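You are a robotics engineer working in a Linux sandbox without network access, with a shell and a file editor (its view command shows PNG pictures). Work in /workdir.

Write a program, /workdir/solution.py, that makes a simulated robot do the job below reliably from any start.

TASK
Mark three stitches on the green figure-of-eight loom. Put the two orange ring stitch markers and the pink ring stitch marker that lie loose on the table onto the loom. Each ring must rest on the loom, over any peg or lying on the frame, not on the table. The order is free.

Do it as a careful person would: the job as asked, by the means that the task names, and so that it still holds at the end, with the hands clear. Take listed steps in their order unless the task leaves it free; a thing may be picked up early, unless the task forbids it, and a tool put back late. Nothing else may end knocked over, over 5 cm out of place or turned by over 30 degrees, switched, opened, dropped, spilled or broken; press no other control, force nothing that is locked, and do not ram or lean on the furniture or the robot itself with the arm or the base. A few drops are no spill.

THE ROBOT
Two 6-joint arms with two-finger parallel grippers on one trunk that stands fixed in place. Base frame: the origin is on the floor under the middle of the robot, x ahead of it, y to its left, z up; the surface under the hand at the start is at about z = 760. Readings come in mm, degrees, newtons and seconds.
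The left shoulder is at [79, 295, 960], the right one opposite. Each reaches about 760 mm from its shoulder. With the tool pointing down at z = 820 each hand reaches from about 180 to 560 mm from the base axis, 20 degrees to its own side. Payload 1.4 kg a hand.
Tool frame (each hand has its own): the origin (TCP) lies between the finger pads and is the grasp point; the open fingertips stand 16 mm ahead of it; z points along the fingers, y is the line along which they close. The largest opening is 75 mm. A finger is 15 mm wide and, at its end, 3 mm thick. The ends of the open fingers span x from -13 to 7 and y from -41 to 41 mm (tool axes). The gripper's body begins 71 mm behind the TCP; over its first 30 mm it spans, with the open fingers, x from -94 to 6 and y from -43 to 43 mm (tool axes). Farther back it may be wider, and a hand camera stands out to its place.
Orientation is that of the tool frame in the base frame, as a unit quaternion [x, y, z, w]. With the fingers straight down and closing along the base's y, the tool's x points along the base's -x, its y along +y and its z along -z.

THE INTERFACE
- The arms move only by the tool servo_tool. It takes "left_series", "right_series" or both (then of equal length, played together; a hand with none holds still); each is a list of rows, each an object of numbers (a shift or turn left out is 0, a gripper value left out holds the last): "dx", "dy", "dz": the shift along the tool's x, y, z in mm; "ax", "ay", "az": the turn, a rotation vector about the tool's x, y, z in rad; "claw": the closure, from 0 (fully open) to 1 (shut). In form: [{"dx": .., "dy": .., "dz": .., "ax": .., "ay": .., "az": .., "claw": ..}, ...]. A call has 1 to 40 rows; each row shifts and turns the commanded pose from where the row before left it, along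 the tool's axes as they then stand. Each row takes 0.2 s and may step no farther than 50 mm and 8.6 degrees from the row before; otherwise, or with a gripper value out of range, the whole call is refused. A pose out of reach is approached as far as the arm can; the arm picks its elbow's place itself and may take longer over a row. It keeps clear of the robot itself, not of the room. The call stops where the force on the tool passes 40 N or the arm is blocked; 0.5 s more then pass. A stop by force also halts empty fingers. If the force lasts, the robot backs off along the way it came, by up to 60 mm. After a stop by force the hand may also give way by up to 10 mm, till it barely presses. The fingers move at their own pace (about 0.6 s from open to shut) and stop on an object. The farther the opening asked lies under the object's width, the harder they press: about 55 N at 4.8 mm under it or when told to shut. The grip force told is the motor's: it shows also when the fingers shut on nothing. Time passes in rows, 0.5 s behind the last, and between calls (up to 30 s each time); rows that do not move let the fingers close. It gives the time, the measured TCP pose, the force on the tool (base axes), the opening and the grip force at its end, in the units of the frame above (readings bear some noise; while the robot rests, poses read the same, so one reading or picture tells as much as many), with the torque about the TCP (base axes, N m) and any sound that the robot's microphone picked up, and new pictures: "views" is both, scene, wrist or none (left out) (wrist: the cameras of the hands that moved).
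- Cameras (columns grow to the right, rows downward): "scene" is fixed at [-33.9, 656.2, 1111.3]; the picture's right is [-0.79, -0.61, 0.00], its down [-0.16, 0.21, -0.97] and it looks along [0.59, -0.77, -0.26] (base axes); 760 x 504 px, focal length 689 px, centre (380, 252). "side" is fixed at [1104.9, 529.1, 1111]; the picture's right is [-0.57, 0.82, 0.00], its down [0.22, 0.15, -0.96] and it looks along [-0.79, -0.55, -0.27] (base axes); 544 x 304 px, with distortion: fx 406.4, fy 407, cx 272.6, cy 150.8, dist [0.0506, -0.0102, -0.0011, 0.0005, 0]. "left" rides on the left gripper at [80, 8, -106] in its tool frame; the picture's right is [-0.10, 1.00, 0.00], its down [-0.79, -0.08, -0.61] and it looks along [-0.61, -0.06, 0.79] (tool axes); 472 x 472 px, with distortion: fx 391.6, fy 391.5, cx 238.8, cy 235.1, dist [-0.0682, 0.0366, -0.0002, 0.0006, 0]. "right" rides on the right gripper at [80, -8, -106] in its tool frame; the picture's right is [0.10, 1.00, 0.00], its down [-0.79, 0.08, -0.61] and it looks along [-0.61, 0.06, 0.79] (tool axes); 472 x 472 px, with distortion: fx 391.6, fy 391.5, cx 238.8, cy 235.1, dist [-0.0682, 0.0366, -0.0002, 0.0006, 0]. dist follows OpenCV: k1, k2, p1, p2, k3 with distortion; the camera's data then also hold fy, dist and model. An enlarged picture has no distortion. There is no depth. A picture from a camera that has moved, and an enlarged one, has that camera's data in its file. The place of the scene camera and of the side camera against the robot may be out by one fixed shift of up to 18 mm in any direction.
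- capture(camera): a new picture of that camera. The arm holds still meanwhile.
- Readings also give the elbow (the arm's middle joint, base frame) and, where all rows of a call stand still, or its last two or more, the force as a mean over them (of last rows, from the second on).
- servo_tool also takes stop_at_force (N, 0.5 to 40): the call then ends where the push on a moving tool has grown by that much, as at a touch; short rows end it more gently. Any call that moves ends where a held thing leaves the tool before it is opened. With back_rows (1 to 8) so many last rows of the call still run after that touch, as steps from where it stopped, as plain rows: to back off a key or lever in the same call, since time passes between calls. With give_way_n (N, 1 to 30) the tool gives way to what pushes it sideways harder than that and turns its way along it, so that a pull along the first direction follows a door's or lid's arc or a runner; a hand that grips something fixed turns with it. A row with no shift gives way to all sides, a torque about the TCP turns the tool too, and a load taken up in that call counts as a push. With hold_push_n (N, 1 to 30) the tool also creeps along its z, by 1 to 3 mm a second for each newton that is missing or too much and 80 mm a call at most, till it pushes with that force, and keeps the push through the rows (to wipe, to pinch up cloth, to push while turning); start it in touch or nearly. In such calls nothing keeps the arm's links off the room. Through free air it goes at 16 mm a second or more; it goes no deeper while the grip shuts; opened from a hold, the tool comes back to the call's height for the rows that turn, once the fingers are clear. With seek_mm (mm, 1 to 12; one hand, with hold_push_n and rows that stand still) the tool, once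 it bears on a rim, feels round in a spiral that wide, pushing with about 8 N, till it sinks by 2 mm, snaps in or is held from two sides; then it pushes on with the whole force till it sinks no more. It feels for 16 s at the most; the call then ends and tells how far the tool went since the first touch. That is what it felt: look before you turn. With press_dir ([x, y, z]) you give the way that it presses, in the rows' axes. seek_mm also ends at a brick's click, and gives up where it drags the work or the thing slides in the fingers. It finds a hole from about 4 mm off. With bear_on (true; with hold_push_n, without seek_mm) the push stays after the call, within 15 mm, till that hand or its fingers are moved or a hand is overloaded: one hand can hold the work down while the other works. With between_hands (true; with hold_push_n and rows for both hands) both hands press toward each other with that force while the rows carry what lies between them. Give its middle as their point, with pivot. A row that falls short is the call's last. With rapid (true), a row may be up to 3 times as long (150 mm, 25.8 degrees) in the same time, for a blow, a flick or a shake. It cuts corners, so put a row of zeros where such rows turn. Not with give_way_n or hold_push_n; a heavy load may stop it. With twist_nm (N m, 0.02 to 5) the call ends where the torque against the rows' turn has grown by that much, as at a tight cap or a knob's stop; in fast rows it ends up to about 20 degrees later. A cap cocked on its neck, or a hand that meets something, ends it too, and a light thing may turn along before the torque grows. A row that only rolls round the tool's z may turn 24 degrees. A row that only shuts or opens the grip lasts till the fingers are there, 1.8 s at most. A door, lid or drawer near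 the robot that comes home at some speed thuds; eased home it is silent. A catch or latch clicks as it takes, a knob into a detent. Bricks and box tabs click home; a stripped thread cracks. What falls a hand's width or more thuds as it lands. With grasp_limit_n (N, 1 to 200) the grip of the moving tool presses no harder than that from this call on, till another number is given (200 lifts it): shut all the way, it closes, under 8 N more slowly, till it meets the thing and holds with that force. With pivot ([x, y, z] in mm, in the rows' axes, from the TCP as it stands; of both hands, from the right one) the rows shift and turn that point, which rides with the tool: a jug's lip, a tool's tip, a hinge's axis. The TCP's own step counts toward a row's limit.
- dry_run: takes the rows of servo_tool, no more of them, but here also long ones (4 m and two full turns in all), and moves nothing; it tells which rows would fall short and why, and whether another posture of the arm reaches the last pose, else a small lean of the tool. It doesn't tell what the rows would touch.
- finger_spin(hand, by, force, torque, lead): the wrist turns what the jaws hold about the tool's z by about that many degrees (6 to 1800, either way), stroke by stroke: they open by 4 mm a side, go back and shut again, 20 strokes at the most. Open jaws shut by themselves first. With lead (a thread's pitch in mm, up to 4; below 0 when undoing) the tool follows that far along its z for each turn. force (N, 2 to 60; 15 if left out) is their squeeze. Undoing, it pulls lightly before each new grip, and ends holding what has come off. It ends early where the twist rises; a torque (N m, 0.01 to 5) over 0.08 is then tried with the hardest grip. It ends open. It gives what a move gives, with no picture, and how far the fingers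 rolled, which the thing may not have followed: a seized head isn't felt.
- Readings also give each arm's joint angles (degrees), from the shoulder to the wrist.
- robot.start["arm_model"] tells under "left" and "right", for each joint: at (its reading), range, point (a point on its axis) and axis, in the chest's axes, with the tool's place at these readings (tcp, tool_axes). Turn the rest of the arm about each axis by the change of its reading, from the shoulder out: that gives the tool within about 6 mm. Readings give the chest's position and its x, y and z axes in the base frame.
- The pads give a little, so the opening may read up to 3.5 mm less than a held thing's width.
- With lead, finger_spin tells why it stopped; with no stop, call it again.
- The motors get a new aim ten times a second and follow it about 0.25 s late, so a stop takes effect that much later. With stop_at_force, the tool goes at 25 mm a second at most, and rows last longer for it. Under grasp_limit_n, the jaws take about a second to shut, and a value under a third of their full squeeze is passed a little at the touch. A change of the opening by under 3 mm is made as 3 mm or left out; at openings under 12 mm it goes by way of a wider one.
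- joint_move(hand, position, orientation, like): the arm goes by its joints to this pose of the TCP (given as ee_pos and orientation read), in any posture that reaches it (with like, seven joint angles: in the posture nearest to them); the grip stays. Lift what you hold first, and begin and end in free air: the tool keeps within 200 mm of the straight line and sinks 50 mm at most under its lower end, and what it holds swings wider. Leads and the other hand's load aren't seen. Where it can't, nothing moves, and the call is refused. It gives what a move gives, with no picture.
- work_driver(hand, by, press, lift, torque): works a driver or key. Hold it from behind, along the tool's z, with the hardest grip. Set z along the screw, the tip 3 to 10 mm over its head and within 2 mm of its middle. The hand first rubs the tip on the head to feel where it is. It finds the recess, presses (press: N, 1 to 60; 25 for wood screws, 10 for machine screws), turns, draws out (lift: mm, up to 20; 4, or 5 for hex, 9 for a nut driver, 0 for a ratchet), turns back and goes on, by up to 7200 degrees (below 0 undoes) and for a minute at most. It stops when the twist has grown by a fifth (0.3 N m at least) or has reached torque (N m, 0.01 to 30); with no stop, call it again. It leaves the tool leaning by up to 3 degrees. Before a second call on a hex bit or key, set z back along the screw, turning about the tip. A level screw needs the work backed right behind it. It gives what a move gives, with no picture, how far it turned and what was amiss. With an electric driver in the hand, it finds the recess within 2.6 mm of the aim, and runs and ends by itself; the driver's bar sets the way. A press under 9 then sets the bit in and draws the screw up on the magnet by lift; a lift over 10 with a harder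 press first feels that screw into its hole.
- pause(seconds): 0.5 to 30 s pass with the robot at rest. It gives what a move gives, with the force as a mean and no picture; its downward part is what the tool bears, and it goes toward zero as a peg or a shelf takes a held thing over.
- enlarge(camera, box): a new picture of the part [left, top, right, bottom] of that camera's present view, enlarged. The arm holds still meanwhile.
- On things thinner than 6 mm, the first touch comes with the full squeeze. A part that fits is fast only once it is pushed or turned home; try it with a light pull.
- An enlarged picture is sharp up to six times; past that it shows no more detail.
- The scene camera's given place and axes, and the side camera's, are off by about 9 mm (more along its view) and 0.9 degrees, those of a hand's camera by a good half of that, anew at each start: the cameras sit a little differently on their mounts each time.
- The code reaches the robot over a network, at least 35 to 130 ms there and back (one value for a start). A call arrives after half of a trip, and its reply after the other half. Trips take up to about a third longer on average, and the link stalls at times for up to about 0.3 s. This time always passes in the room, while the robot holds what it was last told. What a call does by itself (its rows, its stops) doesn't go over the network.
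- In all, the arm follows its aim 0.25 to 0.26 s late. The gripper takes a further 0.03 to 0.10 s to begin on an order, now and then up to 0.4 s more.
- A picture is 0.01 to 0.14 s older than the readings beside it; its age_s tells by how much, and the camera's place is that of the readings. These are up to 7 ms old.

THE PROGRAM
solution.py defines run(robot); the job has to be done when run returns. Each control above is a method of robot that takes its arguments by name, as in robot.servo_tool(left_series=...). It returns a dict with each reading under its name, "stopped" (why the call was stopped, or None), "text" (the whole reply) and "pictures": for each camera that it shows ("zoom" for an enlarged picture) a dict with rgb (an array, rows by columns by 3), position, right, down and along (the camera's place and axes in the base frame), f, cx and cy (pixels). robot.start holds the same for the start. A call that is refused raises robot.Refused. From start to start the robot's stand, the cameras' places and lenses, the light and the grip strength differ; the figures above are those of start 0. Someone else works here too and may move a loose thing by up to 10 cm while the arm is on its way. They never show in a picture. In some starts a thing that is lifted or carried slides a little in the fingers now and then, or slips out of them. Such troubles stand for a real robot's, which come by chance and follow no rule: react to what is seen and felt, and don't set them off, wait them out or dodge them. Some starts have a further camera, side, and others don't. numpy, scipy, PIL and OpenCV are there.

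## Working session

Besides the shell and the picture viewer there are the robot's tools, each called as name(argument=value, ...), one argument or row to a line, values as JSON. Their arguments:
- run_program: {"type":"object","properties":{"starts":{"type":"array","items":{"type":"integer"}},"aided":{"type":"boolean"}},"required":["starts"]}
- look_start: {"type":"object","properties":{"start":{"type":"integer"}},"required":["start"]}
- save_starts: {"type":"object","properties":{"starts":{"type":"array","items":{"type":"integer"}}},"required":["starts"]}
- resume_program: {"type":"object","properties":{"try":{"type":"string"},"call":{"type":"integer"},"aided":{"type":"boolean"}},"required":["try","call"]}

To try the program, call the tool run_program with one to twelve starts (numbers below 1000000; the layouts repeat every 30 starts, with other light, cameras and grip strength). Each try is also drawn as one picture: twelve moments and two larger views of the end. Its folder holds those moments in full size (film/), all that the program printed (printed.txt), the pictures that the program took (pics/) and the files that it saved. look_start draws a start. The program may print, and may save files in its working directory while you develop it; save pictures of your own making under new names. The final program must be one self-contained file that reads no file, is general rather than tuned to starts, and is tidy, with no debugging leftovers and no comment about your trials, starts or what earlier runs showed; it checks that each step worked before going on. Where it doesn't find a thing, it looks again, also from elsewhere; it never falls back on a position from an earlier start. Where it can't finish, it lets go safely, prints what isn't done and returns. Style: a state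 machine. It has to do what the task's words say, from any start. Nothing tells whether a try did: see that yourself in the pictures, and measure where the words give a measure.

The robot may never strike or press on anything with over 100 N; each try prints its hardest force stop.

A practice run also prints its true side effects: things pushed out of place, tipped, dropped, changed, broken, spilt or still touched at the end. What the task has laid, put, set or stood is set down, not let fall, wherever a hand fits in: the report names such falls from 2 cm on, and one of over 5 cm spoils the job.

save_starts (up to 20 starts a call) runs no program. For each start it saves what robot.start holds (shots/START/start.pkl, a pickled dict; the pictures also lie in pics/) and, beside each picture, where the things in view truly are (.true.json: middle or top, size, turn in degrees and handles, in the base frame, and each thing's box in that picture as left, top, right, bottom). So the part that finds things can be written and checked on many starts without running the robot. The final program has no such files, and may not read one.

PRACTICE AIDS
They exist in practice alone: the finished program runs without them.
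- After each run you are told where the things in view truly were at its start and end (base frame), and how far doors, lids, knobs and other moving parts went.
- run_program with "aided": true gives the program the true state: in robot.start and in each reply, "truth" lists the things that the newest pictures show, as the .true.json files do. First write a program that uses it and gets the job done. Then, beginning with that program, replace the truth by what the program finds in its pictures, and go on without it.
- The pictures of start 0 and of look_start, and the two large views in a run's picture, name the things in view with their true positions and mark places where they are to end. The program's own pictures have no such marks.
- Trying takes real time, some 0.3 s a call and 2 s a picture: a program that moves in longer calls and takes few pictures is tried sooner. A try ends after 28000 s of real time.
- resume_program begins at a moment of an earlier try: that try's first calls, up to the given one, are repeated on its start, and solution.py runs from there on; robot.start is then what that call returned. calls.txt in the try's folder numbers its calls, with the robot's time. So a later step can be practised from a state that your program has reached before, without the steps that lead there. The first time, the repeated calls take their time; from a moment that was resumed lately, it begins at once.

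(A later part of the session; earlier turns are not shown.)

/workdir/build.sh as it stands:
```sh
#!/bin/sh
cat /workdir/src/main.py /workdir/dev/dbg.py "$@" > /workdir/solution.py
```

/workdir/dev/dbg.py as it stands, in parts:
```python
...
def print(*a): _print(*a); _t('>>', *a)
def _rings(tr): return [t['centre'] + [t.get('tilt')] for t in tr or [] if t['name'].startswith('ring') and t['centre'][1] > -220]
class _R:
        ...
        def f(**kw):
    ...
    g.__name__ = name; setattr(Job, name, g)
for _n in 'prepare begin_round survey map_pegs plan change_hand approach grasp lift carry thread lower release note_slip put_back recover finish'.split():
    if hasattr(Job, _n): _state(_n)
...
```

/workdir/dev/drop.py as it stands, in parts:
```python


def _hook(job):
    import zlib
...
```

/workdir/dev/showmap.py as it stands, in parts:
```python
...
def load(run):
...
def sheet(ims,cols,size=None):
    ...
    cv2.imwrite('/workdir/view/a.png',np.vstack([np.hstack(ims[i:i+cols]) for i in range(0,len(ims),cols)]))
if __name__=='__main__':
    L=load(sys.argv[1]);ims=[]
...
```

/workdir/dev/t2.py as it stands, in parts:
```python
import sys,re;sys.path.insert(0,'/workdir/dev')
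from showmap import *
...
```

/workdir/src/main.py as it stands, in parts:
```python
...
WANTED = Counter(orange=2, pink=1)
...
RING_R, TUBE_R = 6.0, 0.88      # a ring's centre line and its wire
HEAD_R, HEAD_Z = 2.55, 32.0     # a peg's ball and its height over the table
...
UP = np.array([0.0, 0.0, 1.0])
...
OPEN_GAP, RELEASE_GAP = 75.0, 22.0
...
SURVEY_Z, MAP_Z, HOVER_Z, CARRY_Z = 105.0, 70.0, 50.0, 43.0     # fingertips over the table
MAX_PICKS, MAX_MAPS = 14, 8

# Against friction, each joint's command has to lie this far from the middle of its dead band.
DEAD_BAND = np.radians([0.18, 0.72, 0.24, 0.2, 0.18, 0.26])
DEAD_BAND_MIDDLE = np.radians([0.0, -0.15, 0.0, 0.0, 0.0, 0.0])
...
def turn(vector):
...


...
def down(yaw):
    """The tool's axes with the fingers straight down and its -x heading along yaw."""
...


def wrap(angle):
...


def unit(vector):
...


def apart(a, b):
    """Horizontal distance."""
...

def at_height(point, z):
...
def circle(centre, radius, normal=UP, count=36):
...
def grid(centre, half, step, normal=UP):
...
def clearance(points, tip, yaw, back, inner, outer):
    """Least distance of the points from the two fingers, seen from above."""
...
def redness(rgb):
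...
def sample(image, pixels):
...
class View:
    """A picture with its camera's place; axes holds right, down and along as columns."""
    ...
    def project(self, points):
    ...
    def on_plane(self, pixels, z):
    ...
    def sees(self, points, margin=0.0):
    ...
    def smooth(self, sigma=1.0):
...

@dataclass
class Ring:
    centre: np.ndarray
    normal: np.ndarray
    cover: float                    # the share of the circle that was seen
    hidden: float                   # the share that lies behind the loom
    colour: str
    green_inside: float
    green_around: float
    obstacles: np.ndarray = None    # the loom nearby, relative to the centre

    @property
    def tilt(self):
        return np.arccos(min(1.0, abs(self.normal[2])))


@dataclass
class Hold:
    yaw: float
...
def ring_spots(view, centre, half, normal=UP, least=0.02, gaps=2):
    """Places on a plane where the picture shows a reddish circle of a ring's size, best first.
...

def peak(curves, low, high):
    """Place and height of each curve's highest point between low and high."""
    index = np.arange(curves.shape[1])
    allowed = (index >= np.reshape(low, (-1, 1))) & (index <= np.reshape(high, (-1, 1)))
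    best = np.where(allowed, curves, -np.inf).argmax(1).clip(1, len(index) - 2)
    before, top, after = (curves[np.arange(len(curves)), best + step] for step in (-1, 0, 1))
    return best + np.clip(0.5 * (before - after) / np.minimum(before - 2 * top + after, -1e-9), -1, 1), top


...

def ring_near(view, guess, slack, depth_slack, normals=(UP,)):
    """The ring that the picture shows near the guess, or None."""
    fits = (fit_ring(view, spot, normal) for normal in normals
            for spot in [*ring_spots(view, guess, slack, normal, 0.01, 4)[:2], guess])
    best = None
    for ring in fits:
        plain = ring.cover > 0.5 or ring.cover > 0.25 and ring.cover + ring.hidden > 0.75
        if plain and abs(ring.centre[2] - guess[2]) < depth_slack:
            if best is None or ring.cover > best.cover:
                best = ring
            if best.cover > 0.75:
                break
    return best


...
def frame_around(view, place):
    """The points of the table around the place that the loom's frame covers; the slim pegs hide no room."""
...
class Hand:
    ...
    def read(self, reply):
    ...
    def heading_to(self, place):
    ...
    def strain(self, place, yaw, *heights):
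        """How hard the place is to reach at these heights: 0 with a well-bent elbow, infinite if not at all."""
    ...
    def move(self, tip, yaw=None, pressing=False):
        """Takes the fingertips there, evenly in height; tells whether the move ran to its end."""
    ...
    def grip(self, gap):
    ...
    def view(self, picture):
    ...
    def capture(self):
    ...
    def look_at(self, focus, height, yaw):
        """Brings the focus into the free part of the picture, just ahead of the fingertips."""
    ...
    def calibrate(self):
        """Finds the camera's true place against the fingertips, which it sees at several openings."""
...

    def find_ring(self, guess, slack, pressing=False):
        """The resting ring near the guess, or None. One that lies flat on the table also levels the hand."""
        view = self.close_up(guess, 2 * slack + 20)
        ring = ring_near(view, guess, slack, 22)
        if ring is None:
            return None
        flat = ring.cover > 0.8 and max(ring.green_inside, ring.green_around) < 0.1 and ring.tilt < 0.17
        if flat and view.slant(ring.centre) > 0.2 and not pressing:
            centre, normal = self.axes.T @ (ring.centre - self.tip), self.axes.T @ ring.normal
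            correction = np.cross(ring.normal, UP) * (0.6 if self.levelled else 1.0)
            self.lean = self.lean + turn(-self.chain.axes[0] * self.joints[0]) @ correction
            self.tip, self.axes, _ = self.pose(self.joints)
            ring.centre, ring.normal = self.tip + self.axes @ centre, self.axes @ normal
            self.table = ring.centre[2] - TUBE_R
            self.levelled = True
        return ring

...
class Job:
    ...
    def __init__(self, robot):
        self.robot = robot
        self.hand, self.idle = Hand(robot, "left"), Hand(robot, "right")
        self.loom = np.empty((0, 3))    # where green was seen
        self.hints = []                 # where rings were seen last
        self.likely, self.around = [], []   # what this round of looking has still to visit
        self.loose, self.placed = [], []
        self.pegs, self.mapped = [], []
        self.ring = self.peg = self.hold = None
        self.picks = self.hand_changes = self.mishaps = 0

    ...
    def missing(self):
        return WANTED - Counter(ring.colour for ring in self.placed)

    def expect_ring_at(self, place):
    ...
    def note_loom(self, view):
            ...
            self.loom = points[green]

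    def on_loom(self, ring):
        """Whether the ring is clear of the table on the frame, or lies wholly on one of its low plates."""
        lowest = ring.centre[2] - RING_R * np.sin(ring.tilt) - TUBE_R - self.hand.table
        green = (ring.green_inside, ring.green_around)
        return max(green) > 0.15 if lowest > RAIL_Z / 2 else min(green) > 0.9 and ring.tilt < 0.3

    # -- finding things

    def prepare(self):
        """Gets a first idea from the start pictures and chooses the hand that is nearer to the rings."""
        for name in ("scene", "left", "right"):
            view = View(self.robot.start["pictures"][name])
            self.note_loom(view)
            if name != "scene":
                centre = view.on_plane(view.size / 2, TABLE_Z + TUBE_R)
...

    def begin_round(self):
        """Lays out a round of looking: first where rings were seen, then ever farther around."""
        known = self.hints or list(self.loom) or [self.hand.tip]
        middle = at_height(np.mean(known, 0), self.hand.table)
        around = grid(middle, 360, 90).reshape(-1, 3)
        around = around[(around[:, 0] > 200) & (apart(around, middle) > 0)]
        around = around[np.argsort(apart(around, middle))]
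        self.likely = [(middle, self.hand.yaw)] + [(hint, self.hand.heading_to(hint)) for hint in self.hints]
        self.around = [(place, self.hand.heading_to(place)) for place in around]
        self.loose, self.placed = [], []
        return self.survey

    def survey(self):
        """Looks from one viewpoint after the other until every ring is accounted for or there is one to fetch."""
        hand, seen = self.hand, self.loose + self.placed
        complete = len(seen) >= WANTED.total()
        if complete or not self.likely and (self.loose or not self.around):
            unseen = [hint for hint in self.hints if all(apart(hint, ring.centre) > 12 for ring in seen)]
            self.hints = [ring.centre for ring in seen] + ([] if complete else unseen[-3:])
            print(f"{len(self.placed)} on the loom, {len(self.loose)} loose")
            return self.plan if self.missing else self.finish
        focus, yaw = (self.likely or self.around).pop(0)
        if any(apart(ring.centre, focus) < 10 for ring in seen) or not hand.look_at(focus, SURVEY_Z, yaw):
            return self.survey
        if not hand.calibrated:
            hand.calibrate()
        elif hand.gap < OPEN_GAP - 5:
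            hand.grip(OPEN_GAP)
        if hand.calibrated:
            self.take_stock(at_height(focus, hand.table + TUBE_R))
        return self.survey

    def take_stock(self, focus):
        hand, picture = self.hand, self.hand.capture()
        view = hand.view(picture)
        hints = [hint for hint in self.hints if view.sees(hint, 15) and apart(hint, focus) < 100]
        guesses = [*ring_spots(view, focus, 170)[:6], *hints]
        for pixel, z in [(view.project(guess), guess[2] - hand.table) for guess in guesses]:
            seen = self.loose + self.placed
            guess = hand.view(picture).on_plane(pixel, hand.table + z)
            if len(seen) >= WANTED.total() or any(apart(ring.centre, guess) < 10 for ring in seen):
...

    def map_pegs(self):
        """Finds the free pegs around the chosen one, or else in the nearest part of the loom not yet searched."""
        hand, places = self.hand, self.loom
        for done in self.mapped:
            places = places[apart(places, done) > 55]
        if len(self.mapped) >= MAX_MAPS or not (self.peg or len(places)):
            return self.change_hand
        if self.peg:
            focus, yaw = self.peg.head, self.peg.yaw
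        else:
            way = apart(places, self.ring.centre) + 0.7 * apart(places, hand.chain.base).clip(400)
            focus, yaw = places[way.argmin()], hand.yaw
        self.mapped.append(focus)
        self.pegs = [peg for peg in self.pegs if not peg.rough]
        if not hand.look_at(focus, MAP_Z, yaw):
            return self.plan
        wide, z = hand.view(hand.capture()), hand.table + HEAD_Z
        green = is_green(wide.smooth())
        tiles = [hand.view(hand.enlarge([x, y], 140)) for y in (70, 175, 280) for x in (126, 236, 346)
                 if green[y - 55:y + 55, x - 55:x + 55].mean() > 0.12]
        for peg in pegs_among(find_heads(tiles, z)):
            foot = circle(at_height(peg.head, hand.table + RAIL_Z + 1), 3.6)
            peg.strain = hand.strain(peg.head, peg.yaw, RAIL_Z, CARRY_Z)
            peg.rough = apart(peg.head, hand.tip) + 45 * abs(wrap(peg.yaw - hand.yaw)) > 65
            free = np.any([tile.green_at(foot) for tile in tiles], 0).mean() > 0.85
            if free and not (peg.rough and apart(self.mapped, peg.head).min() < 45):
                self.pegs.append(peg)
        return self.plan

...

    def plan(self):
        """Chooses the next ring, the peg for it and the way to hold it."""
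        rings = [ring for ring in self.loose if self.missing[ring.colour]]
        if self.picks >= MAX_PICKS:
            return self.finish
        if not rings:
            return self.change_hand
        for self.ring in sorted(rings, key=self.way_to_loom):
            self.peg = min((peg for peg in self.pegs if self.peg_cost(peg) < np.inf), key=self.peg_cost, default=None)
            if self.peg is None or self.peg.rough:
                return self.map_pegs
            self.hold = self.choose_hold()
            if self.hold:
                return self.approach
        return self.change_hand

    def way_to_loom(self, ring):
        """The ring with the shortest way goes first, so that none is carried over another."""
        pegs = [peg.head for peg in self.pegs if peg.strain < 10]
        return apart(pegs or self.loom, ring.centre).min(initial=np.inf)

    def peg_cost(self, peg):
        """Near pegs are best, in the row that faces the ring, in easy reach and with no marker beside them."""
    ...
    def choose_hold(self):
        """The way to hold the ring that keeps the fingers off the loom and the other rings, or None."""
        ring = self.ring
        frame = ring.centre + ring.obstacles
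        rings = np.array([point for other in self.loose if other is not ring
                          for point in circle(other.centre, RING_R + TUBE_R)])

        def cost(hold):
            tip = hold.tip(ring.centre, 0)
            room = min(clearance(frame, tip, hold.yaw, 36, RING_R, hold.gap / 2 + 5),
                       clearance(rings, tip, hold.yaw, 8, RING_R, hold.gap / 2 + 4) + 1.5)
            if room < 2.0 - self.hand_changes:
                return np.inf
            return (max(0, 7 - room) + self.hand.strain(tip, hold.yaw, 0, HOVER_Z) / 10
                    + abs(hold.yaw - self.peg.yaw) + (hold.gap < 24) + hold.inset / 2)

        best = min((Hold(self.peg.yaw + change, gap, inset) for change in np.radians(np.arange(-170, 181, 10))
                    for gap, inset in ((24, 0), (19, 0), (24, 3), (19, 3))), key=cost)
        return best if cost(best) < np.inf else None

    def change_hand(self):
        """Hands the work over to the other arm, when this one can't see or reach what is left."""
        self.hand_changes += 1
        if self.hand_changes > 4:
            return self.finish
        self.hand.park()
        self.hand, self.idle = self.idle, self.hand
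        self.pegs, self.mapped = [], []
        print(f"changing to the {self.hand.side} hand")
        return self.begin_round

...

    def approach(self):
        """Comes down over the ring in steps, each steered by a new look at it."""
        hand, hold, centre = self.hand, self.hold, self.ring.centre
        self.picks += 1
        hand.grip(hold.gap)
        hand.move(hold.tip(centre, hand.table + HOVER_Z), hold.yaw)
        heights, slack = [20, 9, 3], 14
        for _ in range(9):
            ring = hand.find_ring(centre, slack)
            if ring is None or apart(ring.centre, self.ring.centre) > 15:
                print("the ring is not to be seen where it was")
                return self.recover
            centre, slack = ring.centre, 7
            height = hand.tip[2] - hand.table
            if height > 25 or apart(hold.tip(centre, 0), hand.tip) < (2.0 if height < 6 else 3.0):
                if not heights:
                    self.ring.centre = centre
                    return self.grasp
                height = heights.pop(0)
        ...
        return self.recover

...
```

```bash
cd /workdir && cat > dev/summ.py <<'E'
import sys,re,glob,numpy as np
np.set_printoptions(precision=1,suppress=True,linewidth=200)
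for run in sorted(sum((glob.glob(f'/workdir/runs/{a}*') for a in sys.argv[1:]),[])):
    st=None;out=[];first=[];cur=None;nf=0;cal=0;F=0
    for l in open(run+'/trace.txt'):
        if re.match(r'[a-z_]+ call',l):
            st=l.split()[0]
            if st=='approach': cur=dict(n=0,g='',re=[],miss=[],sh=None);out.append(cur)
        if 'calibrated False' in l: cal+=1
        m=re.search(r'F \[([^\]]+)\]',l)
        if m: F=max(F,np.linalg.norm(np.array(m[1].split(','),float)))
        m=re.search(r'#\d+ ring \[([^\]]+)\] rel \[([^\]]+)\] n \[([^\]]+)\]',l)
        if m:
            c,rel,n=(np.array(m[i].split(),float) for i in(1,2,3))
            if st=='survey' and len(first)<3: first.append(c[:2])
            if st=='approach': cur['n']+=1
            if st=='grasp': cur['g']=rel
            if st in('thread','lower'): cur['re'].append(np.r_[rel,np.hypot(*n)])
        if 'no ring near' in l: nf+=1
        m=re.search(r'shift \[([^\]]+)\] off ring \[([^\]]+)\]',l)
        if m:
            o=np.array(m[2].split(),float)
            if cur['sh'] is None: cur['sh']=np.linalg.norm(np.array(m[1].split(),float))
            cur['miss'].append((np.hypot(*o[:2]),o[2]))
    first=np.array(sorted(first,key=lambda c:c[0]))
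    print(run[-11:],'steps',np.diff(first,axis=0).ravel().round().astype(int),'nofit',nf,'calfail',cal,f'F {F:.0f}',
      'looks',[c['n'] for c in out],'gx',[round(float(c['g'][0]),1) for c in out if len(c['g'])],'shift',[round(float(c['sh']),1) for c in out if c['sh']],
      'miss',[round(float(max([m for m,h in c['miss'] if -5<h<3.5],default=-1)),1) for c in out if c['miss']],'re',[c['re'] for c in out if c['re']])
E
python dev/summ.py 013 014 017 | sed 's/array//g'; grep -E "plan:|heads" runs/017_start20/trace.txt | sed -E 's/array|np\.//g' | cut -c1-330
```

```text
/013_start2 steps [23 33 32 32] nofit 0 calfail 0 F 7 looks [4, 4, 4] gx [0.5, -0.0, 0.6] shift [1.1, 1.0, 1.2] miss [1.1, 1.6, 1.6] re []
/013_start4 steps [31 42 31 31] nofit 3 calfail 0 F 13 looks [4, 5, 4] gx [0.6, -0.2, 0.5] shift [2.6, 1.1, 0.5] miss [0.6, 1.2, 2.1] re []
/013_start5 steps [33 37 29 29] nofit 30 calfail 0 F 13 looks [4, 5, 1, 0, 4] gx [0.1, 1.0, -0.3] shift [1.0, 0.7] miss [1.1, 0.8] re []
/013_start6 steps [32 29 30 36] nofit 0 calfail 0 F 6 looks [5, 4, 4] gx [-0.0, 0.2, 0.4] shift [0.7, 1.4, 0.9] miss [0.5, 0.7, 0.9] re []
/013_start7 steps [26 38 30 33] nofit 0 calfail 0 F 8 looks [4, 4, 4, 4] gx [-0.2, 0.6, -0.3, -0.2] shift [0.9, 2.2, 0.7] miss [0.8, 1.4, 0.9] re []
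/013_start8 steps [30 34 33 31] nofit 0 calfail 1 F 10 looks [4, 4, 4] gx [1.6, 0.1, -0.1] shift [0.7, 1.1, 2.7] miss [0.7, 1.3, 0.6] re []
014_start10 steps [33 39 32 32] nofit 0 calfail 0 F 7 looks [4, 4, 4] gx [0.3, 0.6, 0.0] shift [1.0, 1.4, 1.5] miss [1.6, 1.7, 0.7] re []
014_start11 steps [33 36 38 31] nofit 0 calfail 1 F 13 looks [4, 4, 4] gx [-0.2, -0.5, 0.0] shift [2.7, 2.7, 1.7] miss [2.8, 0.9, 1.2] re []
014_start12 steps [38 33 29 26] nofit 0 calfail 0 F 6 looks [4, 4, 4, 4] gx [-0.4, 0.8, 0.6, 0.3] shift [3.2, 0.8, 1.1] miss [0.7, 1.3, 0.7] re []
014_start13 steps [30 35 32 32] nofit 0 calfail 0 F 8 looks [4, 4, 4] gx [-0.1, 0.2, 1.2] shift [1.2, 0.7, 0.9] miss [1.9, 0.6, 0.7] re []
014_start14 steps [33 37 30 33] nofit 0 calfail 0 F 7 looks [4, 4, 5] gx [0.7, -0.4, 0.8] shift [0.5, 0.8, 2.1] miss [1.6, 2.3, 2.1] re []
/014_start9 steps [36 32 32 32] nofit 0 calfail 0 F 6 looks [4, 5, 4, 4] gx [0.7, -1.0, 0.0, -0.6] shift [1.3, 1.7, 0.9] miss [0.5, 3.0, 0.8] re []
017_start15 steps [32 32 33 31] nofit 0 calfail 0 F 6 looks [4, 4, 4] gx [0.1, -0.1, 0.8] shift [1.8, 0.7, 1.1] miss [0.9, 1.4, 0.6] re []
017_start16 steps [35 30 33 31] nofit 0 calfail 0 F 10 looks [4, 4, 4] gx [0.2, 0.3, -0.3] shift [0.5, 0.9, 2.3] miss [1.8, 0.7, 1.2] re []
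017_start17 steps [35 33 32 32] nofit 0 calfail 0 F 8 looks [5, 4, 4] gx [1.4, 0.1, -0.4] shift [1.5, 0.5, 0.7] miss [0.3, 0.4, 0.7] re []
017_start18 steps [32 30 34 30] nofit 0 calfail 0 F 7 looks [4, 4, 4] gx [-0.1, 0.3, 0.2] shift [3.2, 0.3, 2.1] miss [1.2, 1.7, 2.8] re []
017_start19 steps [35 32 33 30] nofit 0 calfail 0 F 10 looks [4, 4, 5] gx [-0.3, -0.5, -0.0] shift [3.3, 1.0, 2.1] miss [3.1, 2.6, 0.9] re []
017_start20 steps [30 30 31 32] nofit 0 calfail 0 F 9 looks [4, 4, 4] gx [1.2, -0.5, 0.9] shift [0.3, 1.5, 1.7] miss [1.4, 0.5, 0.7] re [[([ 0.6, -0.2,  0.6,  0.7])]]
017_start21 steps [33 31 34 31] nofit 0 calfail 0 F 8 looks [4, 4, 4] gx [0.8, 0.3, -1.0] shift [1.9, 0.8, 0.9] miss [0.9, 0.5, 0.4] re []
017_start22 steps [33 31 32 31] nofit 0 calfail 0 F 7 looks [4, 4, 4, 4] gx [-0.7, -1.0, -0.2, -1.3] shift [0.6, 1.8, 1.0] miss [0.9, 1.3, 0.8] re []
   plan: [393.13  16.48 761.67] None None []
   heads [[391.0, -76.0], [379.0, -87.0], [405.0, -64.0], [356.0, -71.0], [419.0, -54.0], [435.0, -45.0], [411.0, -27.0], [427.0, -18.0], [368.0, -58.0], [381.0, -47.0], [395.0, -36.0], [451.0, -38.0], [467.0, -30.0], [473.0, -15.0], [443.0, -11.0], [513.0, 7.0], [512.0, -13.0]] 19
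   plan: [393.13  16.48 761.67] (([395.47, -36.3 , 792.53]), 32, 0, False_) (32, 24, 0) [([391.0, -76.0], 182, True_), ([411.0, -27.0], 38, False_), ([368.0, -58.0], 111, True_), ([368.0, -58.0], 78, True_), ([381.0, -47.0], 45, False_), ([395.0, -36.0], 38, False_)]
   plan: [424.82  48.46 761.8 ] (([368.43, -57.93, 792.53]), 41, 0, True_) (32, 24, 0) [([391.0, -76.0], 189, True_), ([411.0, -27.0], 94, False_), ([368.0, -58.0], 144, True_), ([368.0, -58.0], 88, True_), ([381.0, -47.0], 104, False_)]
   heads [[368.0, -100.0], [358.0, -114.0], [380.0, -86.0], [349.0, -129.0], [342.0, -144.0], [391.0, -75.0], [405.0, -63.0], [345.0, -82.0], [420.0, -53.0], [356.0, -70.0], [396.0, -35.0], [382.0, -46.0], [369.0, -57.0], [326.0, -111.0], [335.0, -96.0], [411.0, -26.0], [427.0, -17.0], [467.0, -30.0], [473.0, -15.0], [436.0, -45
   plan: [424.82  48.46 761.8 ] (([368.73, -56.98, 793.07]), 40, 0, False_) (40, 24, 0) [([411.0, -27.0], 97, False_), ([381.0, -47.0], 104, False_), ([368.0, -100.0], 168, False_), ([358.0, -114.0], 177, False_), ([380.0, -86.0], 162, False_), ([391.0, -75.0], 165, False_), ([405.0, -63.0], 179, False_), ([345.0, -82.0], 79, Fa
   plan: [456.27  81.81 762.06] (([344.95, -82.21, 793.07]), 48, 0, False_) (48, 24, 0) [([411.0, -27.0], 117, False_), ([381.0, -47.0], 126, False_), ([368.0, -100.0], 189, False_), ([358.0, -114.0], 199, False_), ([380.0, -86.0], 184, False_), ([391.0, -75.0], 185, False_), ([405.0, -63.0], 200, False_), ([345.0, -82.0], 102, 
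```

```bash
cd /workdir && for r in 017_start19 014_start11; do sed -n '/^carry/,/^release/p' runs/$r/trace.txt | sed -E 's/tilt \[[^]]*\] //; s/peg \[[^]]*\] //; s/  +/ /g' | grep -E "move|off ring" | head -14 | cut -c1-140; echo; done
```

```text
 move t=37.7 l to [374.32 -64.84 803.61] yaw 24 elb 55 err [-0.44 0.37 0.29] F [-4.4, 5.1, -0.3] gap 12.5 
 shift [-0.79 3.19 0. ] off ring [-0.82 2.69 10.58] 
 move t=39.4 l to [373.53 -61.65 799.9 ] yaw 24 elb 58 err [-1.12 1.55 -4. ] F [0.5, -1.9, -0.5] gap 12.5 
 shift [1.9 0.92 0. ] off ring [-2.5 -1.86 2.54] 
 move t=41.3 l to [375.43 -60.74 801.34] yaw 24 elb 57 err [ 0.1 -0.19 0.97] F [1.2, -0.6, -2.0] gap 12.5 
 shift [0.23 0.39 0. ] off ring [-0.34 0.5 8.97] 
 move t=43.0 l to [375.66 -60.34 798.33] yaw 24 elb 57 err [0.97 0.19 2.88] F [-3.2, 2.6, 0.8] gap 12.5 
 shift [-1.03 -0.01 0. ] off ring [1.9 0.67 7.87] 
 move t=44.7 l to [374.63 -60.34 798.33] yaw 24 elb 57 err [ 1.56 -1.77 2.38] F [2.1, -1.5, 1.9] gap 12.5 
 shift [-0.84 -1.15 0. ] off ring [1.96 1.62 7.36] 
 move t=46.5 l to [373.78 -61.48 798.33] yaw 24 elb 58 err [-1.21 1.97 -1.62] F [-2.3, 2.0, 0.5] gap 12.5 
 shift [-0.74 -0.51 0. ] off ring [ 0.58 -2.49 3.36] 
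 move t=48.2 l to [373.05 -62. 798.33] yaw 24 elb 58 err [-0.89 0.45 -0.53] F [-0.2, 0.8, 0.3] gap 12.5 
 shift [ 0.28 -0.3 0. ] off ring [-0.76 -1.18 4.46] 

 move t=45.6 l to [407.33 -32.19 804.56] yaw 23 elb 60 err [ 0.56 0.59 -0.08] F [-10.5, 8.4, 0.1] gap 12.5 
 shift [-2.4 1.3 0. ] off ring [ 2.44 1.83 10.16] 
 move t=47.4 l to [404.93 -30.89 800.48] yaw 23 elb 61 err [ 0.33 0.49 -1.21] F [4.3, -2.5, -0.7] gap 12.5 
 shift [ 0.59 -0.97 0. ] off ring [ 0.33 -1.48 4.94] 
 move t=49.0 l to [405.52 -31.87 799.32] yaw 23 elb 62 err [ 0.11 0.44 -0.35] F [8.2, -4.9, -2.0] gap 12.5 
 shift [0.47 0.2 0. ] off ring [-0.24 -0.33 4.65] 
 move t=50.7 l to [405.99 -31.66 793.97] yaw 23 elb 61 err [ 1.82 -0.85 2.2 ] F [-3.0, 2.3, 0.8] gap 12.5 
 shift [-0.68 0.3 0. ] off ring [1.86 2.05 1.84] 
 move t=52.3 l to [405.3 -31.36 791.17] yaw 23 elb 62 err [-0.68 0.27 -0.8 ] F [0.4, -0.7, 1.8] gap 12.5 
 shift [-0. -0.42 0. ] off ring [-0.34 -0.89 -3.96] 
 move t=54.2 l to [405.31 -31.78 782.37] yaw 23 elb 63 err [-0.77 0.31 0.8 ] F [0.6, -0.1, 1.3] gap 12.5 
 shift [-0.43 -0.23 0. ] off ring [ -0.07 -0.6 -11.15] 
 move t=55.8 l to [404.88 -32.01 775.17] yaw 23 elb 64 err [-0.26 0.86 -0.5 ] F [-0.5, 1.1, 1.8] gap 12.5 
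 move t=81.4 l to [376.39 -49.63 803.75] yaw 31 elb 67 err [-0.41 -1.23 -1.03] F [-3.9, 2.7, -0.2] gap 13.0 
```

```bash
cd /workdir && cat > dev/db.py <<'E'
import sys,glob,pickle,numpy as np
np.set_printoptions(precision=2,suppress=True,linewidth=200)
allE=[]
for run in sorted(sum((glob.glob(f'/workdir/runs/{a}*') for a in sys.argv[1:]),[])):
    M=[m for m in pickle.load(open(run+'/log.pkl','rb'))['moves'] if m['ok'] and not m['pressing'] and m['side']=='left' and m['state'] in('approach','thread','lower','lift','carry','release')]
    way=np.array([np.sign(m['goal']-m['q0'])*(abs(m['goal']-m['q0'])>0.0007) for m in M]);e=np.degrees([m['q']-m['goal'] for m in M])
    c=np.array([np.polyfit(way[:,j],e[:,j],1) for j in range(6)]);res=e-way*c[:,0]-c[:,1]
    ce=np.array([m['got']-m['tip'] for m in M])
    print(run[-11:],len(M),'over',c[:,0],'rms',np.sqrt((e**2).mean(0))[:4],'res',np.sqrt((res**2).mean(0))[:4],'mm',np.sqrt((ce**2).mean(0)))
    allE.append(c[:,0])
print(np.mean(allE,0),np.std(allE,0))
E
python dev/db.py 013 014 017
```

```text
/013_start2 43 over [ 0.07 -0.03  0.11 -0.03  0.05 -0.  ] rms [0.11 0.2  0.34 0.26] res [0.09 0.19 0.32 0.26] mm [1.01 0.91 1.49]
/013_start4 42 over [ 0.05 -0.01  0.02  0.07 -0.02  0.03] rms [0.09 0.26 0.43 0.3 ] res [0.09 0.25 0.42 0.29] mm [1.02 0.89 1.35]
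/013_start5 36 over [ 0.08  0.02  0.01 -0.06  0.01  0.05] rms [0.11 0.2  0.32 0.32] res [0.09 0.2  0.32 0.31] mm [1.1  0.89 0.89]
/013_start6 38 over [ 0.03 -0.05  0.13  0.06  0.02  0.06] rms [0.08 0.17 0.3  0.22] res [0.07 0.16 0.28 0.21] mm [0.9  0.75 0.92]
/013_start7 44 over [ 0.05  0.03  0.03 -0.01  0.05  0.07] rms [0.1  0.18 0.31 0.26] res [0.09 0.18 0.31 0.26] mm [0.7  0.72 0.82]
/013_start8 26 over [ 0.03 -0.12  0.05 -0.01 -0.04 -0.03] rms [0.06 0.31 0.55 0.35] res [0.05 0.29 0.54 0.35] mm [0.88 0.67 1.21]
014_start10 42 over [ 0.05 -0.09  0.01 -0.01  0.03 -0.  ] rms [0.1  0.2  0.35 0.32] res [0.08 0.19 0.35 0.32] mm [0.8  0.75 1.2 ]
014_start11 39 over [-0.04 -0.1   0.08  0.03 -0.01  0.01] rms [0.08 0.21 0.37 0.27] res [0.08 0.19 0.36 0.27] mm [0.96 0.92 1.1 ]
014_start12 41 over [ 0.01  0.01 -0.03 -0.1  -0.03  0.02] rms [0.08 0.14 0.21 0.19] res [0.08 0.14 0.21 0.16] mm [0.89 0.65 0.66]
014_start13 38 over [ 0.02 -0.05 -0.04 -0.05 -0.03  0.01] rms [0.08 0.2  0.36 0.26] res [0.07 0.2  0.36 0.26] mm [0.76 0.75 1.17]
014_start14 45 over [ 0.04 -0.1  -0.05  0.03  0.05 -0.  ] rms [0.07 0.22 0.32 0.27] res [0.07 0.21 0.32 0.27] mm [0.82 0.69 0.97]
/014_start9 34 over [ 0.02  0.   -0.03  0.03  0.01 -0.02] rms [0.07 0.14 0.19 0.19] res [0.07 0.14 0.19 0.18] mm [0.93 0.83 0.91]
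017_start15 36 over [ 0.05  0.14 -0.15 -0.09 -0.03  0.01] rms [0.1  0.22 0.29 0.27] res [0.09 0.19 0.26 0.25] mm [1.13 0.63 1.05]
017_start16 40 over [ 0.07 -0.02 -0.11 -0.03 -0.02 -0.04] rms [0.1  0.21 0.32 0.29] res [0.09 0.21 0.31 0.29] mm [0.72 0.85 1.28]
017_start17 42 over [ 0.08 -0.08 -0.05 -0.13 -0.   -0.02] rms [0.1  0.18 0.32 0.3 ] res [0.09 0.17 0.32 0.28] mm [0.99 0.8  1.27]
017_start18 41 over [ 0.04  0.02 -0.03 -0.03 -0.04 -0.01] rms [0.11 0.18 0.25 0.26] res [0.11 0.18 0.25 0.26] mm [0.8  0.85 0.86]
017_start19 45 over [ 0.06 -0.01 -0.   -0.01 -0.05 -0.01] rms [0.1  0.17 0.42 0.28] res [0.09 0.17 0.42 0.28] mm [1.15 1.09 1.52]
017_start20 40 over [ 0.06 -0.08  0.02  0.03  0.03  0.07] rms [0.1  0.23 0.28 0.27] res [0.08 0.22 0.28 0.27] mm [0.83 0.88 1.3 ]
017_start21 39 over [ 0.01  0.02 -0.11 -0.12  0.    0.03] rms [0.08 0.19 0.3  0.23] res [0.08 0.19 0.29 0.21] mm [0.88 0.71 0.98]
017_start22 43 over [ 0.03 -0.1   0.03  0.03 -0.05  0.05] rms [0.07 0.24 0.34 0.28] res [0.07 0.23 0.34 0.28] mm [0.7 0.7 1.3]
[ 0.04 -0.03 -0.01 -0.02 -0.    0.01] [0.03 0.06 0.07 0.06 0.03 0.03]
```

```bash
cd /workdir && python - <<'E'
s=open('src/main.py').read()
def rep(a,b,n=1):
    global s
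    assert s.count(a)==n,(s.count(a),a)
    s=s.replace(a,b)
rep('[0.18, 0.72, 0.24','[0.14, 0.72, 0.24')
rep('''def peak(curves, low, high):
''','''def red_spots(view, centre, half):
    """Places on a level plane where the picture shows something thin and reddish, strongest first."""
    points = grid(centre, half, 1.0)
    plane = sample(redness(view.smooth(0.7)), view.project(points)) * view.sees(points)
    thin = np.minimum(ndimage.white_tophat(plane, 7) - 0.08, plane - 0.04).clip(0)
    score = ndimage.gaussian_filter(thin, 5.0)
    peaks = (score == ndimage.maximum_filter(score, 13)) & (score > 0.002)
    return points[peaks][np.argsort(-score[peaks])]


def peak(curves, low, high):
''')
open('src/main.py','w').write(s)
E
ls runs/016_start13/pics | sed -n '5,16p' | tr '\n' ' '; cat runs/016_start13/pics/$(ls runs/016_start13/pics | grep json | sed -n 6p) | tr -d ' \n' | cut -c1-500; echo; grep -E "ring \[" runs/016_start15/trace.txt | tail -3 | cut -c1-190; grep -E "no ring" runs/016_start15/trace.txt | tail -1;  grep -E "no ring" runs/016_start13/trace.txt | sed 's/.*\] \[\[/[[/' | uniq -c
```

```text
000_scene.json 000_scene.png 000_side.json 000_side.png 005_zoom.json 005_zoom.png 006_zoom.json 006_zoom.png 008_zoom.json 008_zoom.png 009_zoom.json 009_zoom.png {"position":[281.6,16.8,986.4],"right":[0.1025,0.9948,0.0001],"down":[0.7846,-0.0809,0.6147],"along":[0.6115,-0.0629,-0.7887],"f":2296.6,"cx":69.5,"cy":525.1,"age_s":0.035}

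   #223 ring [326.1  -24.81 775.84] rel [-18.33  49.63  88.83] n [-5.27  3.95] cover 0.84+0.13 orange green 1.00 0.74 
   #224 ring [375.28  18.48 777.1 ] rel [-18.65 -15.88  87.32] n [7.56 3.33] cover 0.83+0.13 orange green 1.00 0.88 
   #225 ring [382.55  43.44 767.21] rel [-32.7  -37.81  97.12] n [1.17 3.01] cover 0.67+0.29 pink green 0.57 0.31 
   #212 no ring near [377.82  40.89 769.85] [[373.0, 4.0, 772.0, 6], [381.0, 26.0, 765.0, 141], [321.0, -35.0, 772.0, 6]]
      3 [[421.0, 46.0, 761.0, 0], [398.0, -37.0, 767.0, 81], [389.0, 14.0, 761.0, 0]]
      2 [[421.0, 46.0, 761.0, 0], [398.0, -37.0, 767.0, 81], [329.0, -66.0, 761.0, 0]]
     61 [[320.0, -84.0, 765.0, 40], [398.0, -37.0, 767.0, 81], [329.0, -66.0, 761.0, 0]]
      8 [[320.0, -84.0, 765.0, 40], [398.0, -37.0, 767.0, 81], [329.0, -67.0, 761.0, 0]]
```

```bash
cd /workdir && cat > dev/t3.py <<'E'
import sys,glob,json;sys.path.insert(0,'/workdir/dev')
from showmap import *
def raw(f):
    p=json.load(open(f));p={k:(np.array(v) if isinstance(v,list) else v) for k,v in p.items()};p['rgb']=cv2.imread(f[:-4]+'png')[:,:,::-1].copy();return p
def wides(run): return [f for f in sorted(glob.glob(f'/workdir/runs/{run}/pics/*.json')) if ('left' in f or 'right' in f) and '000_' not in f[-16:]]
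if __name__=='__main__':
  ims=[]
  for run,sel in(('016_start13',(6,9,12,20)),('016_start15',(5,7,11,-1))):
    W=wides(run)
    for k in sel:
        p=raw(W[k]);v=View(p);c=v.on_plane([236,150],761)
        im=cv2.resize(p['rgb'][:,:,::-1],None,fx=2,fy=2)
        a=ring_spots(v,c,170)[:6];b=red_spots(v,c,110)[:6]
        for q in a: cv2.circle(im,tuple((2*v.project(q)).astype(int)),30,(255,0,0),1)
        for n,q in enumerate(b): x=tuple((2*v.project(q)).astype(int));cv2.circle(im,x,24,(0,255,255),1);cv2.putText(im,str(n),(x[0]+24,x[1]),0,.7,(0,255,255),2)
        ims.append(im[0:600,172:772])
  sheet(ims,4,380)
E
python dev/t3.py
```

```text
(no output)
```

View /workdir/view/a.png

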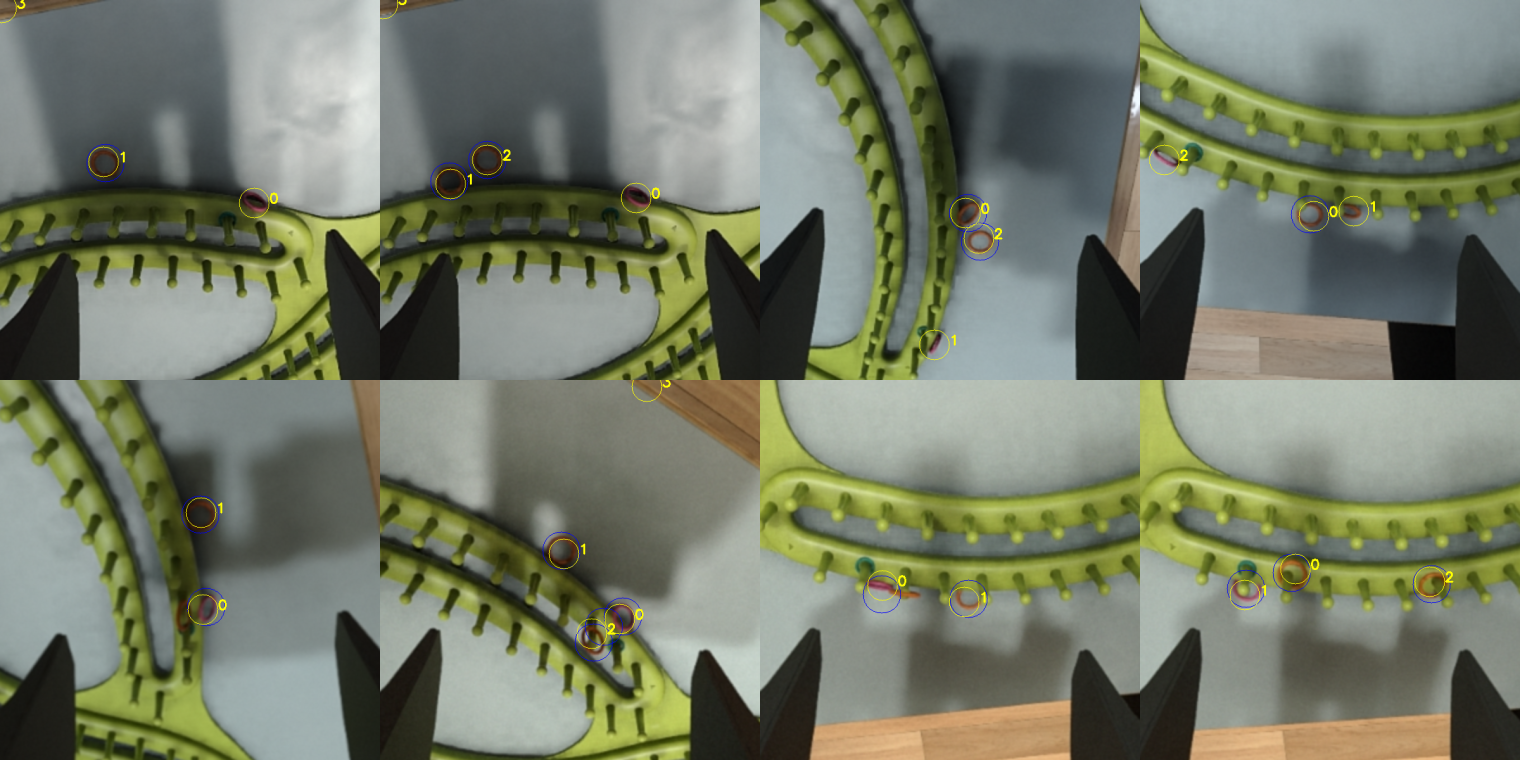

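```bash
cd /workdir && python - <<'E'
s=open('src/main.py').read()
def rep(a,b,n=1):
    global s
    assert s.count(a)==n,(s.count(a),a)
    s=s.replace(a,b)
rep('MAX_PICKS, MAX_MAPS = 14, 8','MAX_PICKS, MAX_MAPS, MAX_NUDGES = 16, 8, 2')
rep('''def ring_near(view, guess, slack, depth_slack, normals=(UP,)):
''','''def any_tilt():
    """Normals that between them come near to every way a ring can lie, level first."""
    return [UP, *(turn(axis) @ UP for tilt in (0.65, 1.25) for axis in circle(np.zeros(3), tilt, count=6))]


def ring_near(view, guess, slack, depth_slack, normals):
''')
rep('''    def find_ring(self, guess, slack, pressing=False):
''','''    def find_ring(self, guess, slack, normals=(UP,), pressing=False):
''')
rep('ring = ring_near(view, guess, slack, 22)','ring = ring_near(view, guess, slack, HEAD_Z + 6, normals)')
a=s.index('    def on_loom(self, ring):'); b=s.index('    # -- finding things')
s=s[:a]+'''    def on_loom(self, ring):
        """Weighs how far the ring's lowest point is off the table and how much of the loom shows under it."""
        lowest = ring.centre[2] - RING_R * np.sin(ring.tilt) - TUBE_R - self.hand.table
        green = ring.green_inside + ring.green_around
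        return len(ring.obstacles) > 0 and lowest + 6 * green > 12.5

'''+s[b:]
a=s.index('    def begin_round(self):'); b=s.index('    def map_pegs(self):')
s=s[:a]+'''    def begin_round(self):
        """Lays out a round of looking: first where rings were seen, from several sides, then ever farther around."""
        hand = self.hand
        middle = at_height(np.mean(self.hints or list(self.loom) or [hand.tip], 0), hand.table)
        around = grid(middle, 270, 90).reshape(-1, 3)
        around = sorted(around[around[:, 0] > 200], key=lambda place: apart(place, middle))
        self.likely = [(middle, hand.yaw)] + [(hint, hand.heading_to(hint)) for hint in self.hints[::-1]]
        self.around = [(hint, hand.heading_to(hint) + side) for side in (1.2, -1.2) for hint in self.hints[-1:]]
        self.around += [(place, hand.heading_to(place)) for place in around]
        self.seen = []
        return self.survey

    def survey(self):
        """Looks from one viewpoint after the other until every ring is accounted for or there is one to fetch."""
        hand = self.hand
        complete = not WANTED - Counter(ring.colour for ring in self.seen)
        if complete or not self.likely and (self.to_fetch or not self.around):
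            unseen = [hint for hint in self.hints if all(apart(hint, ring.centre) > 12 for ring in self.seen)]
            self.hints = [ring.centre for ring in self.seen] + ([] if complete else unseen[-2:])
            print(f"{WANTED.total() - self.missing.total()} on the loom, {len(self.to_fetch)} to fetch")
            return self.plan if self.missing else self.finish
        focus, yaw = (self.likely or self.around).pop(0)
        if hand.look_at(focus, SURVEY_Z, yaw):
            if not hand.calibrated:
                hand.calibrate()
            elif hand.gap < OPEN_GAP - 5:
                hand.grip(OPEN_GAP)
            if hand.calibrated:
                self.take_in(self.rings_in_view(at_height(focus, hand.table + TUBE_R)))
        return self.survey

    def rings_in_view(self, focus):
        """Takes a picture and looks closely at each place in it that may be a ring."""
        hand, picture, rings = self.hand, self.hand.capture(), []
        view = hand.view(picture)
        spots = [*ring_spots(view, focus, 170)[:5], *red_spots(view, focus, 110)[:4]]
        for pixel in map(view.project, spots):
            view = hand.view(picture)
            guess = view.on_plane(pixel, hand.table + TUBE_R)
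            if any(apart(view.on_plane(view.project(ring.centre), guess[2]), guess) < 7 for ring in rings):
                continue
            ring = hand.find_ring(guess, 8, any_tilt())
            if ring and all(apart(other.centre, ring.centre) > 7 or other.colour != ring.colour for other in rings):
                rings.append(ring)
            if Counter(ring.colour for ring in rings) >= WANTED:
                break
        view = hand.view(picture)
        for ring in rings:
            ring.obstacles = frame_around(view, at_height(ring.centre, hand.table)) - ring.centre
            ring.placed = self.on_loom(ring)
        self.note_loom(view)
        return rings

    def take_in(self, rings):
        """Adds what one viewpoint showed; of two sightings of one ring, the fuller one is kept."""
        pairs = [(old, new) for old in self.seen for new in rings if old.colour == new.colour]
        self.seen, paired = self.seen + rings, set()
        for old, new in sorted(pairs, key=lambda pair: apart(pair[0].centre, pair[1].centre)):
            if apart(old.centre, new.centre) < 22 and not paired & {old, new}:
                paired |= {old, new}
                self.seen.remove(old if old.cover < new.cover else new)

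'''+s[b:]
rep('''@dataclass
class Ring:''','''@dataclass(eq=False)
class Ring:''')
rep('''    obstacles: np.ndarray = None    # the loom nearby, relative to the centre
''','''    obstacles: np.ndarray = None    # the loom nearby, relative to the centre
    placed: bool = False
''')
rep('''        self.loose, self.placed = [], []
''','''        self.seen = []                  # and the rings that it has found
''')
rep('''        return WANTED - Counter(ring.colour for ring in self.placed)
''','''        return WANTED - Counter(ring.colour for ring in self.seen if ring.placed)

    @property
    def to_fetch(self):
        return [ring for ring in self.seen if not ring.placed and self.missing[ring.colour]]
''')
a=s.index('    def plan(self):'); b=s.index('    def way_to_loom(self')
s=s[:a]+'''    def plan(self):
        """Chooses the next ring, the peg for it and the way to hold it."""
        if self.picks >= MAX_PICKS:
            return self.finish
        for self.ring in sorted(self.to_fetch, key=self.way_to_loom):
            self.peg = min((peg for peg in self.pegs if self.peg_cost(peg) < np.inf), key=self.peg_cost, default=None)
            if self.peg is None or self.peg.rough:
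                return self.map_pegs
            self.hold = self.choose_hold()
            if self.hold and self.ring.lies_flat(self.hand.table):
                return self.approach
            self.push = self.choose_push()
            if self.push:
                return self.make_room
            if self.hold:
                return self.approach
        return self.change_hand

'''+s[b:]
rep('''        return np.arccos(min(1.0, abs(self.normal[2])))
''','''        return np.arccos(min(1.0, abs(self.normal[2])))

    def lies_flat(self, table):
        return self.tilt < 0.3 and self.centre[2] - table < 4.5
''')
rep('for other in self.loose if other is not ring','for other in self.to_fetch if other is not ring')
rep('''    def change_hand(self):
''','''    def choose_push(self):
        """Start, end and heading of a short push that takes the loom off the ring, or None."""
        ring, hand = self.ring, self.hand
        distance = apart(ring.obstacles, 0)
        near = distance.min(initial=np.inf)
        if self.nudges >= MAX_NUDGES or not 1 < near < 20:
            return None
        way = unit(at_height(ring.obstacles[distance < near + 5].mean(0), 0))
        headings = np.arctan2(way[1], way[0]) + np.array([-0.5, 0.5]) * np.pi
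        for ahead in (22, 35, -35):
            for yaw in sorted(headings, key=lambda yaw: abs(wrap(yaw - hand.yaw))):
                start = -ahead * down(yaw)[:, 0] - (18 - near) * way
                room = clearance(ring.obstacles, start, yaw, 30, 0, 4.5)
                ends = ring.centre + start + np.outer([0, room + np.clip(22 - near, 8, 15)], way)
                if 6 < room < 25 and all(hand.strain(end, yaw, 0, HOVER_Z) < np.inf for end in ends):
                    return *ends, yaw
        return None

    def change_hand(self):
''')
rep('''    def approach(self):
''','''    def make_room(self):
        """Eases the loom aside with the shut fingers, so that a ring against it comes to lie flat and free."""
        hand, (start, end, yaw) = self.hand, self.push
        self.nudges += 1
        self.pegs, self.mapped = [], []
        print("easing the loom away from a ring")
        hand.grip(0)
        for place, height in ((start, HOVER_Z), (start, 5), (end, 5), (start, 15)):
            if not hand.move(at_height(place, hand.table + height), yaw):
                break
        return self.recover

    def approach(self):
''')
rep('self.ring = self.peg = self.hold = None','self.ring = self.peg = self.hold = self.push = None')
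rep('self.picks = self.hand_changes = self.mishaps = 0','self.picks = self.nudges = self.hand_changes = self.mishaps = 0')
open('src/main.py','w').write(s)
d=open('dev/dbg.py').read()
d=d.replace("release note_slip","release make_room note_slip")
d=d.replace("def _rings(tr): return [t['centre'] + [t.get('tilt')]","def _rings(tr): return [[round(v) for v in t['centre']] + [t.get('tilt')]")
open('dev/dbg.py','w').write(d)
E
grep -n "self.loose\|self.placed" src/main.py; echo "_SEED=1; _N=4; _OUT=(4,16)" > dev/p.py; ./build.sh dev/drop.py dev/p.py; python -c "import solution"
```

```text
(no output)
```

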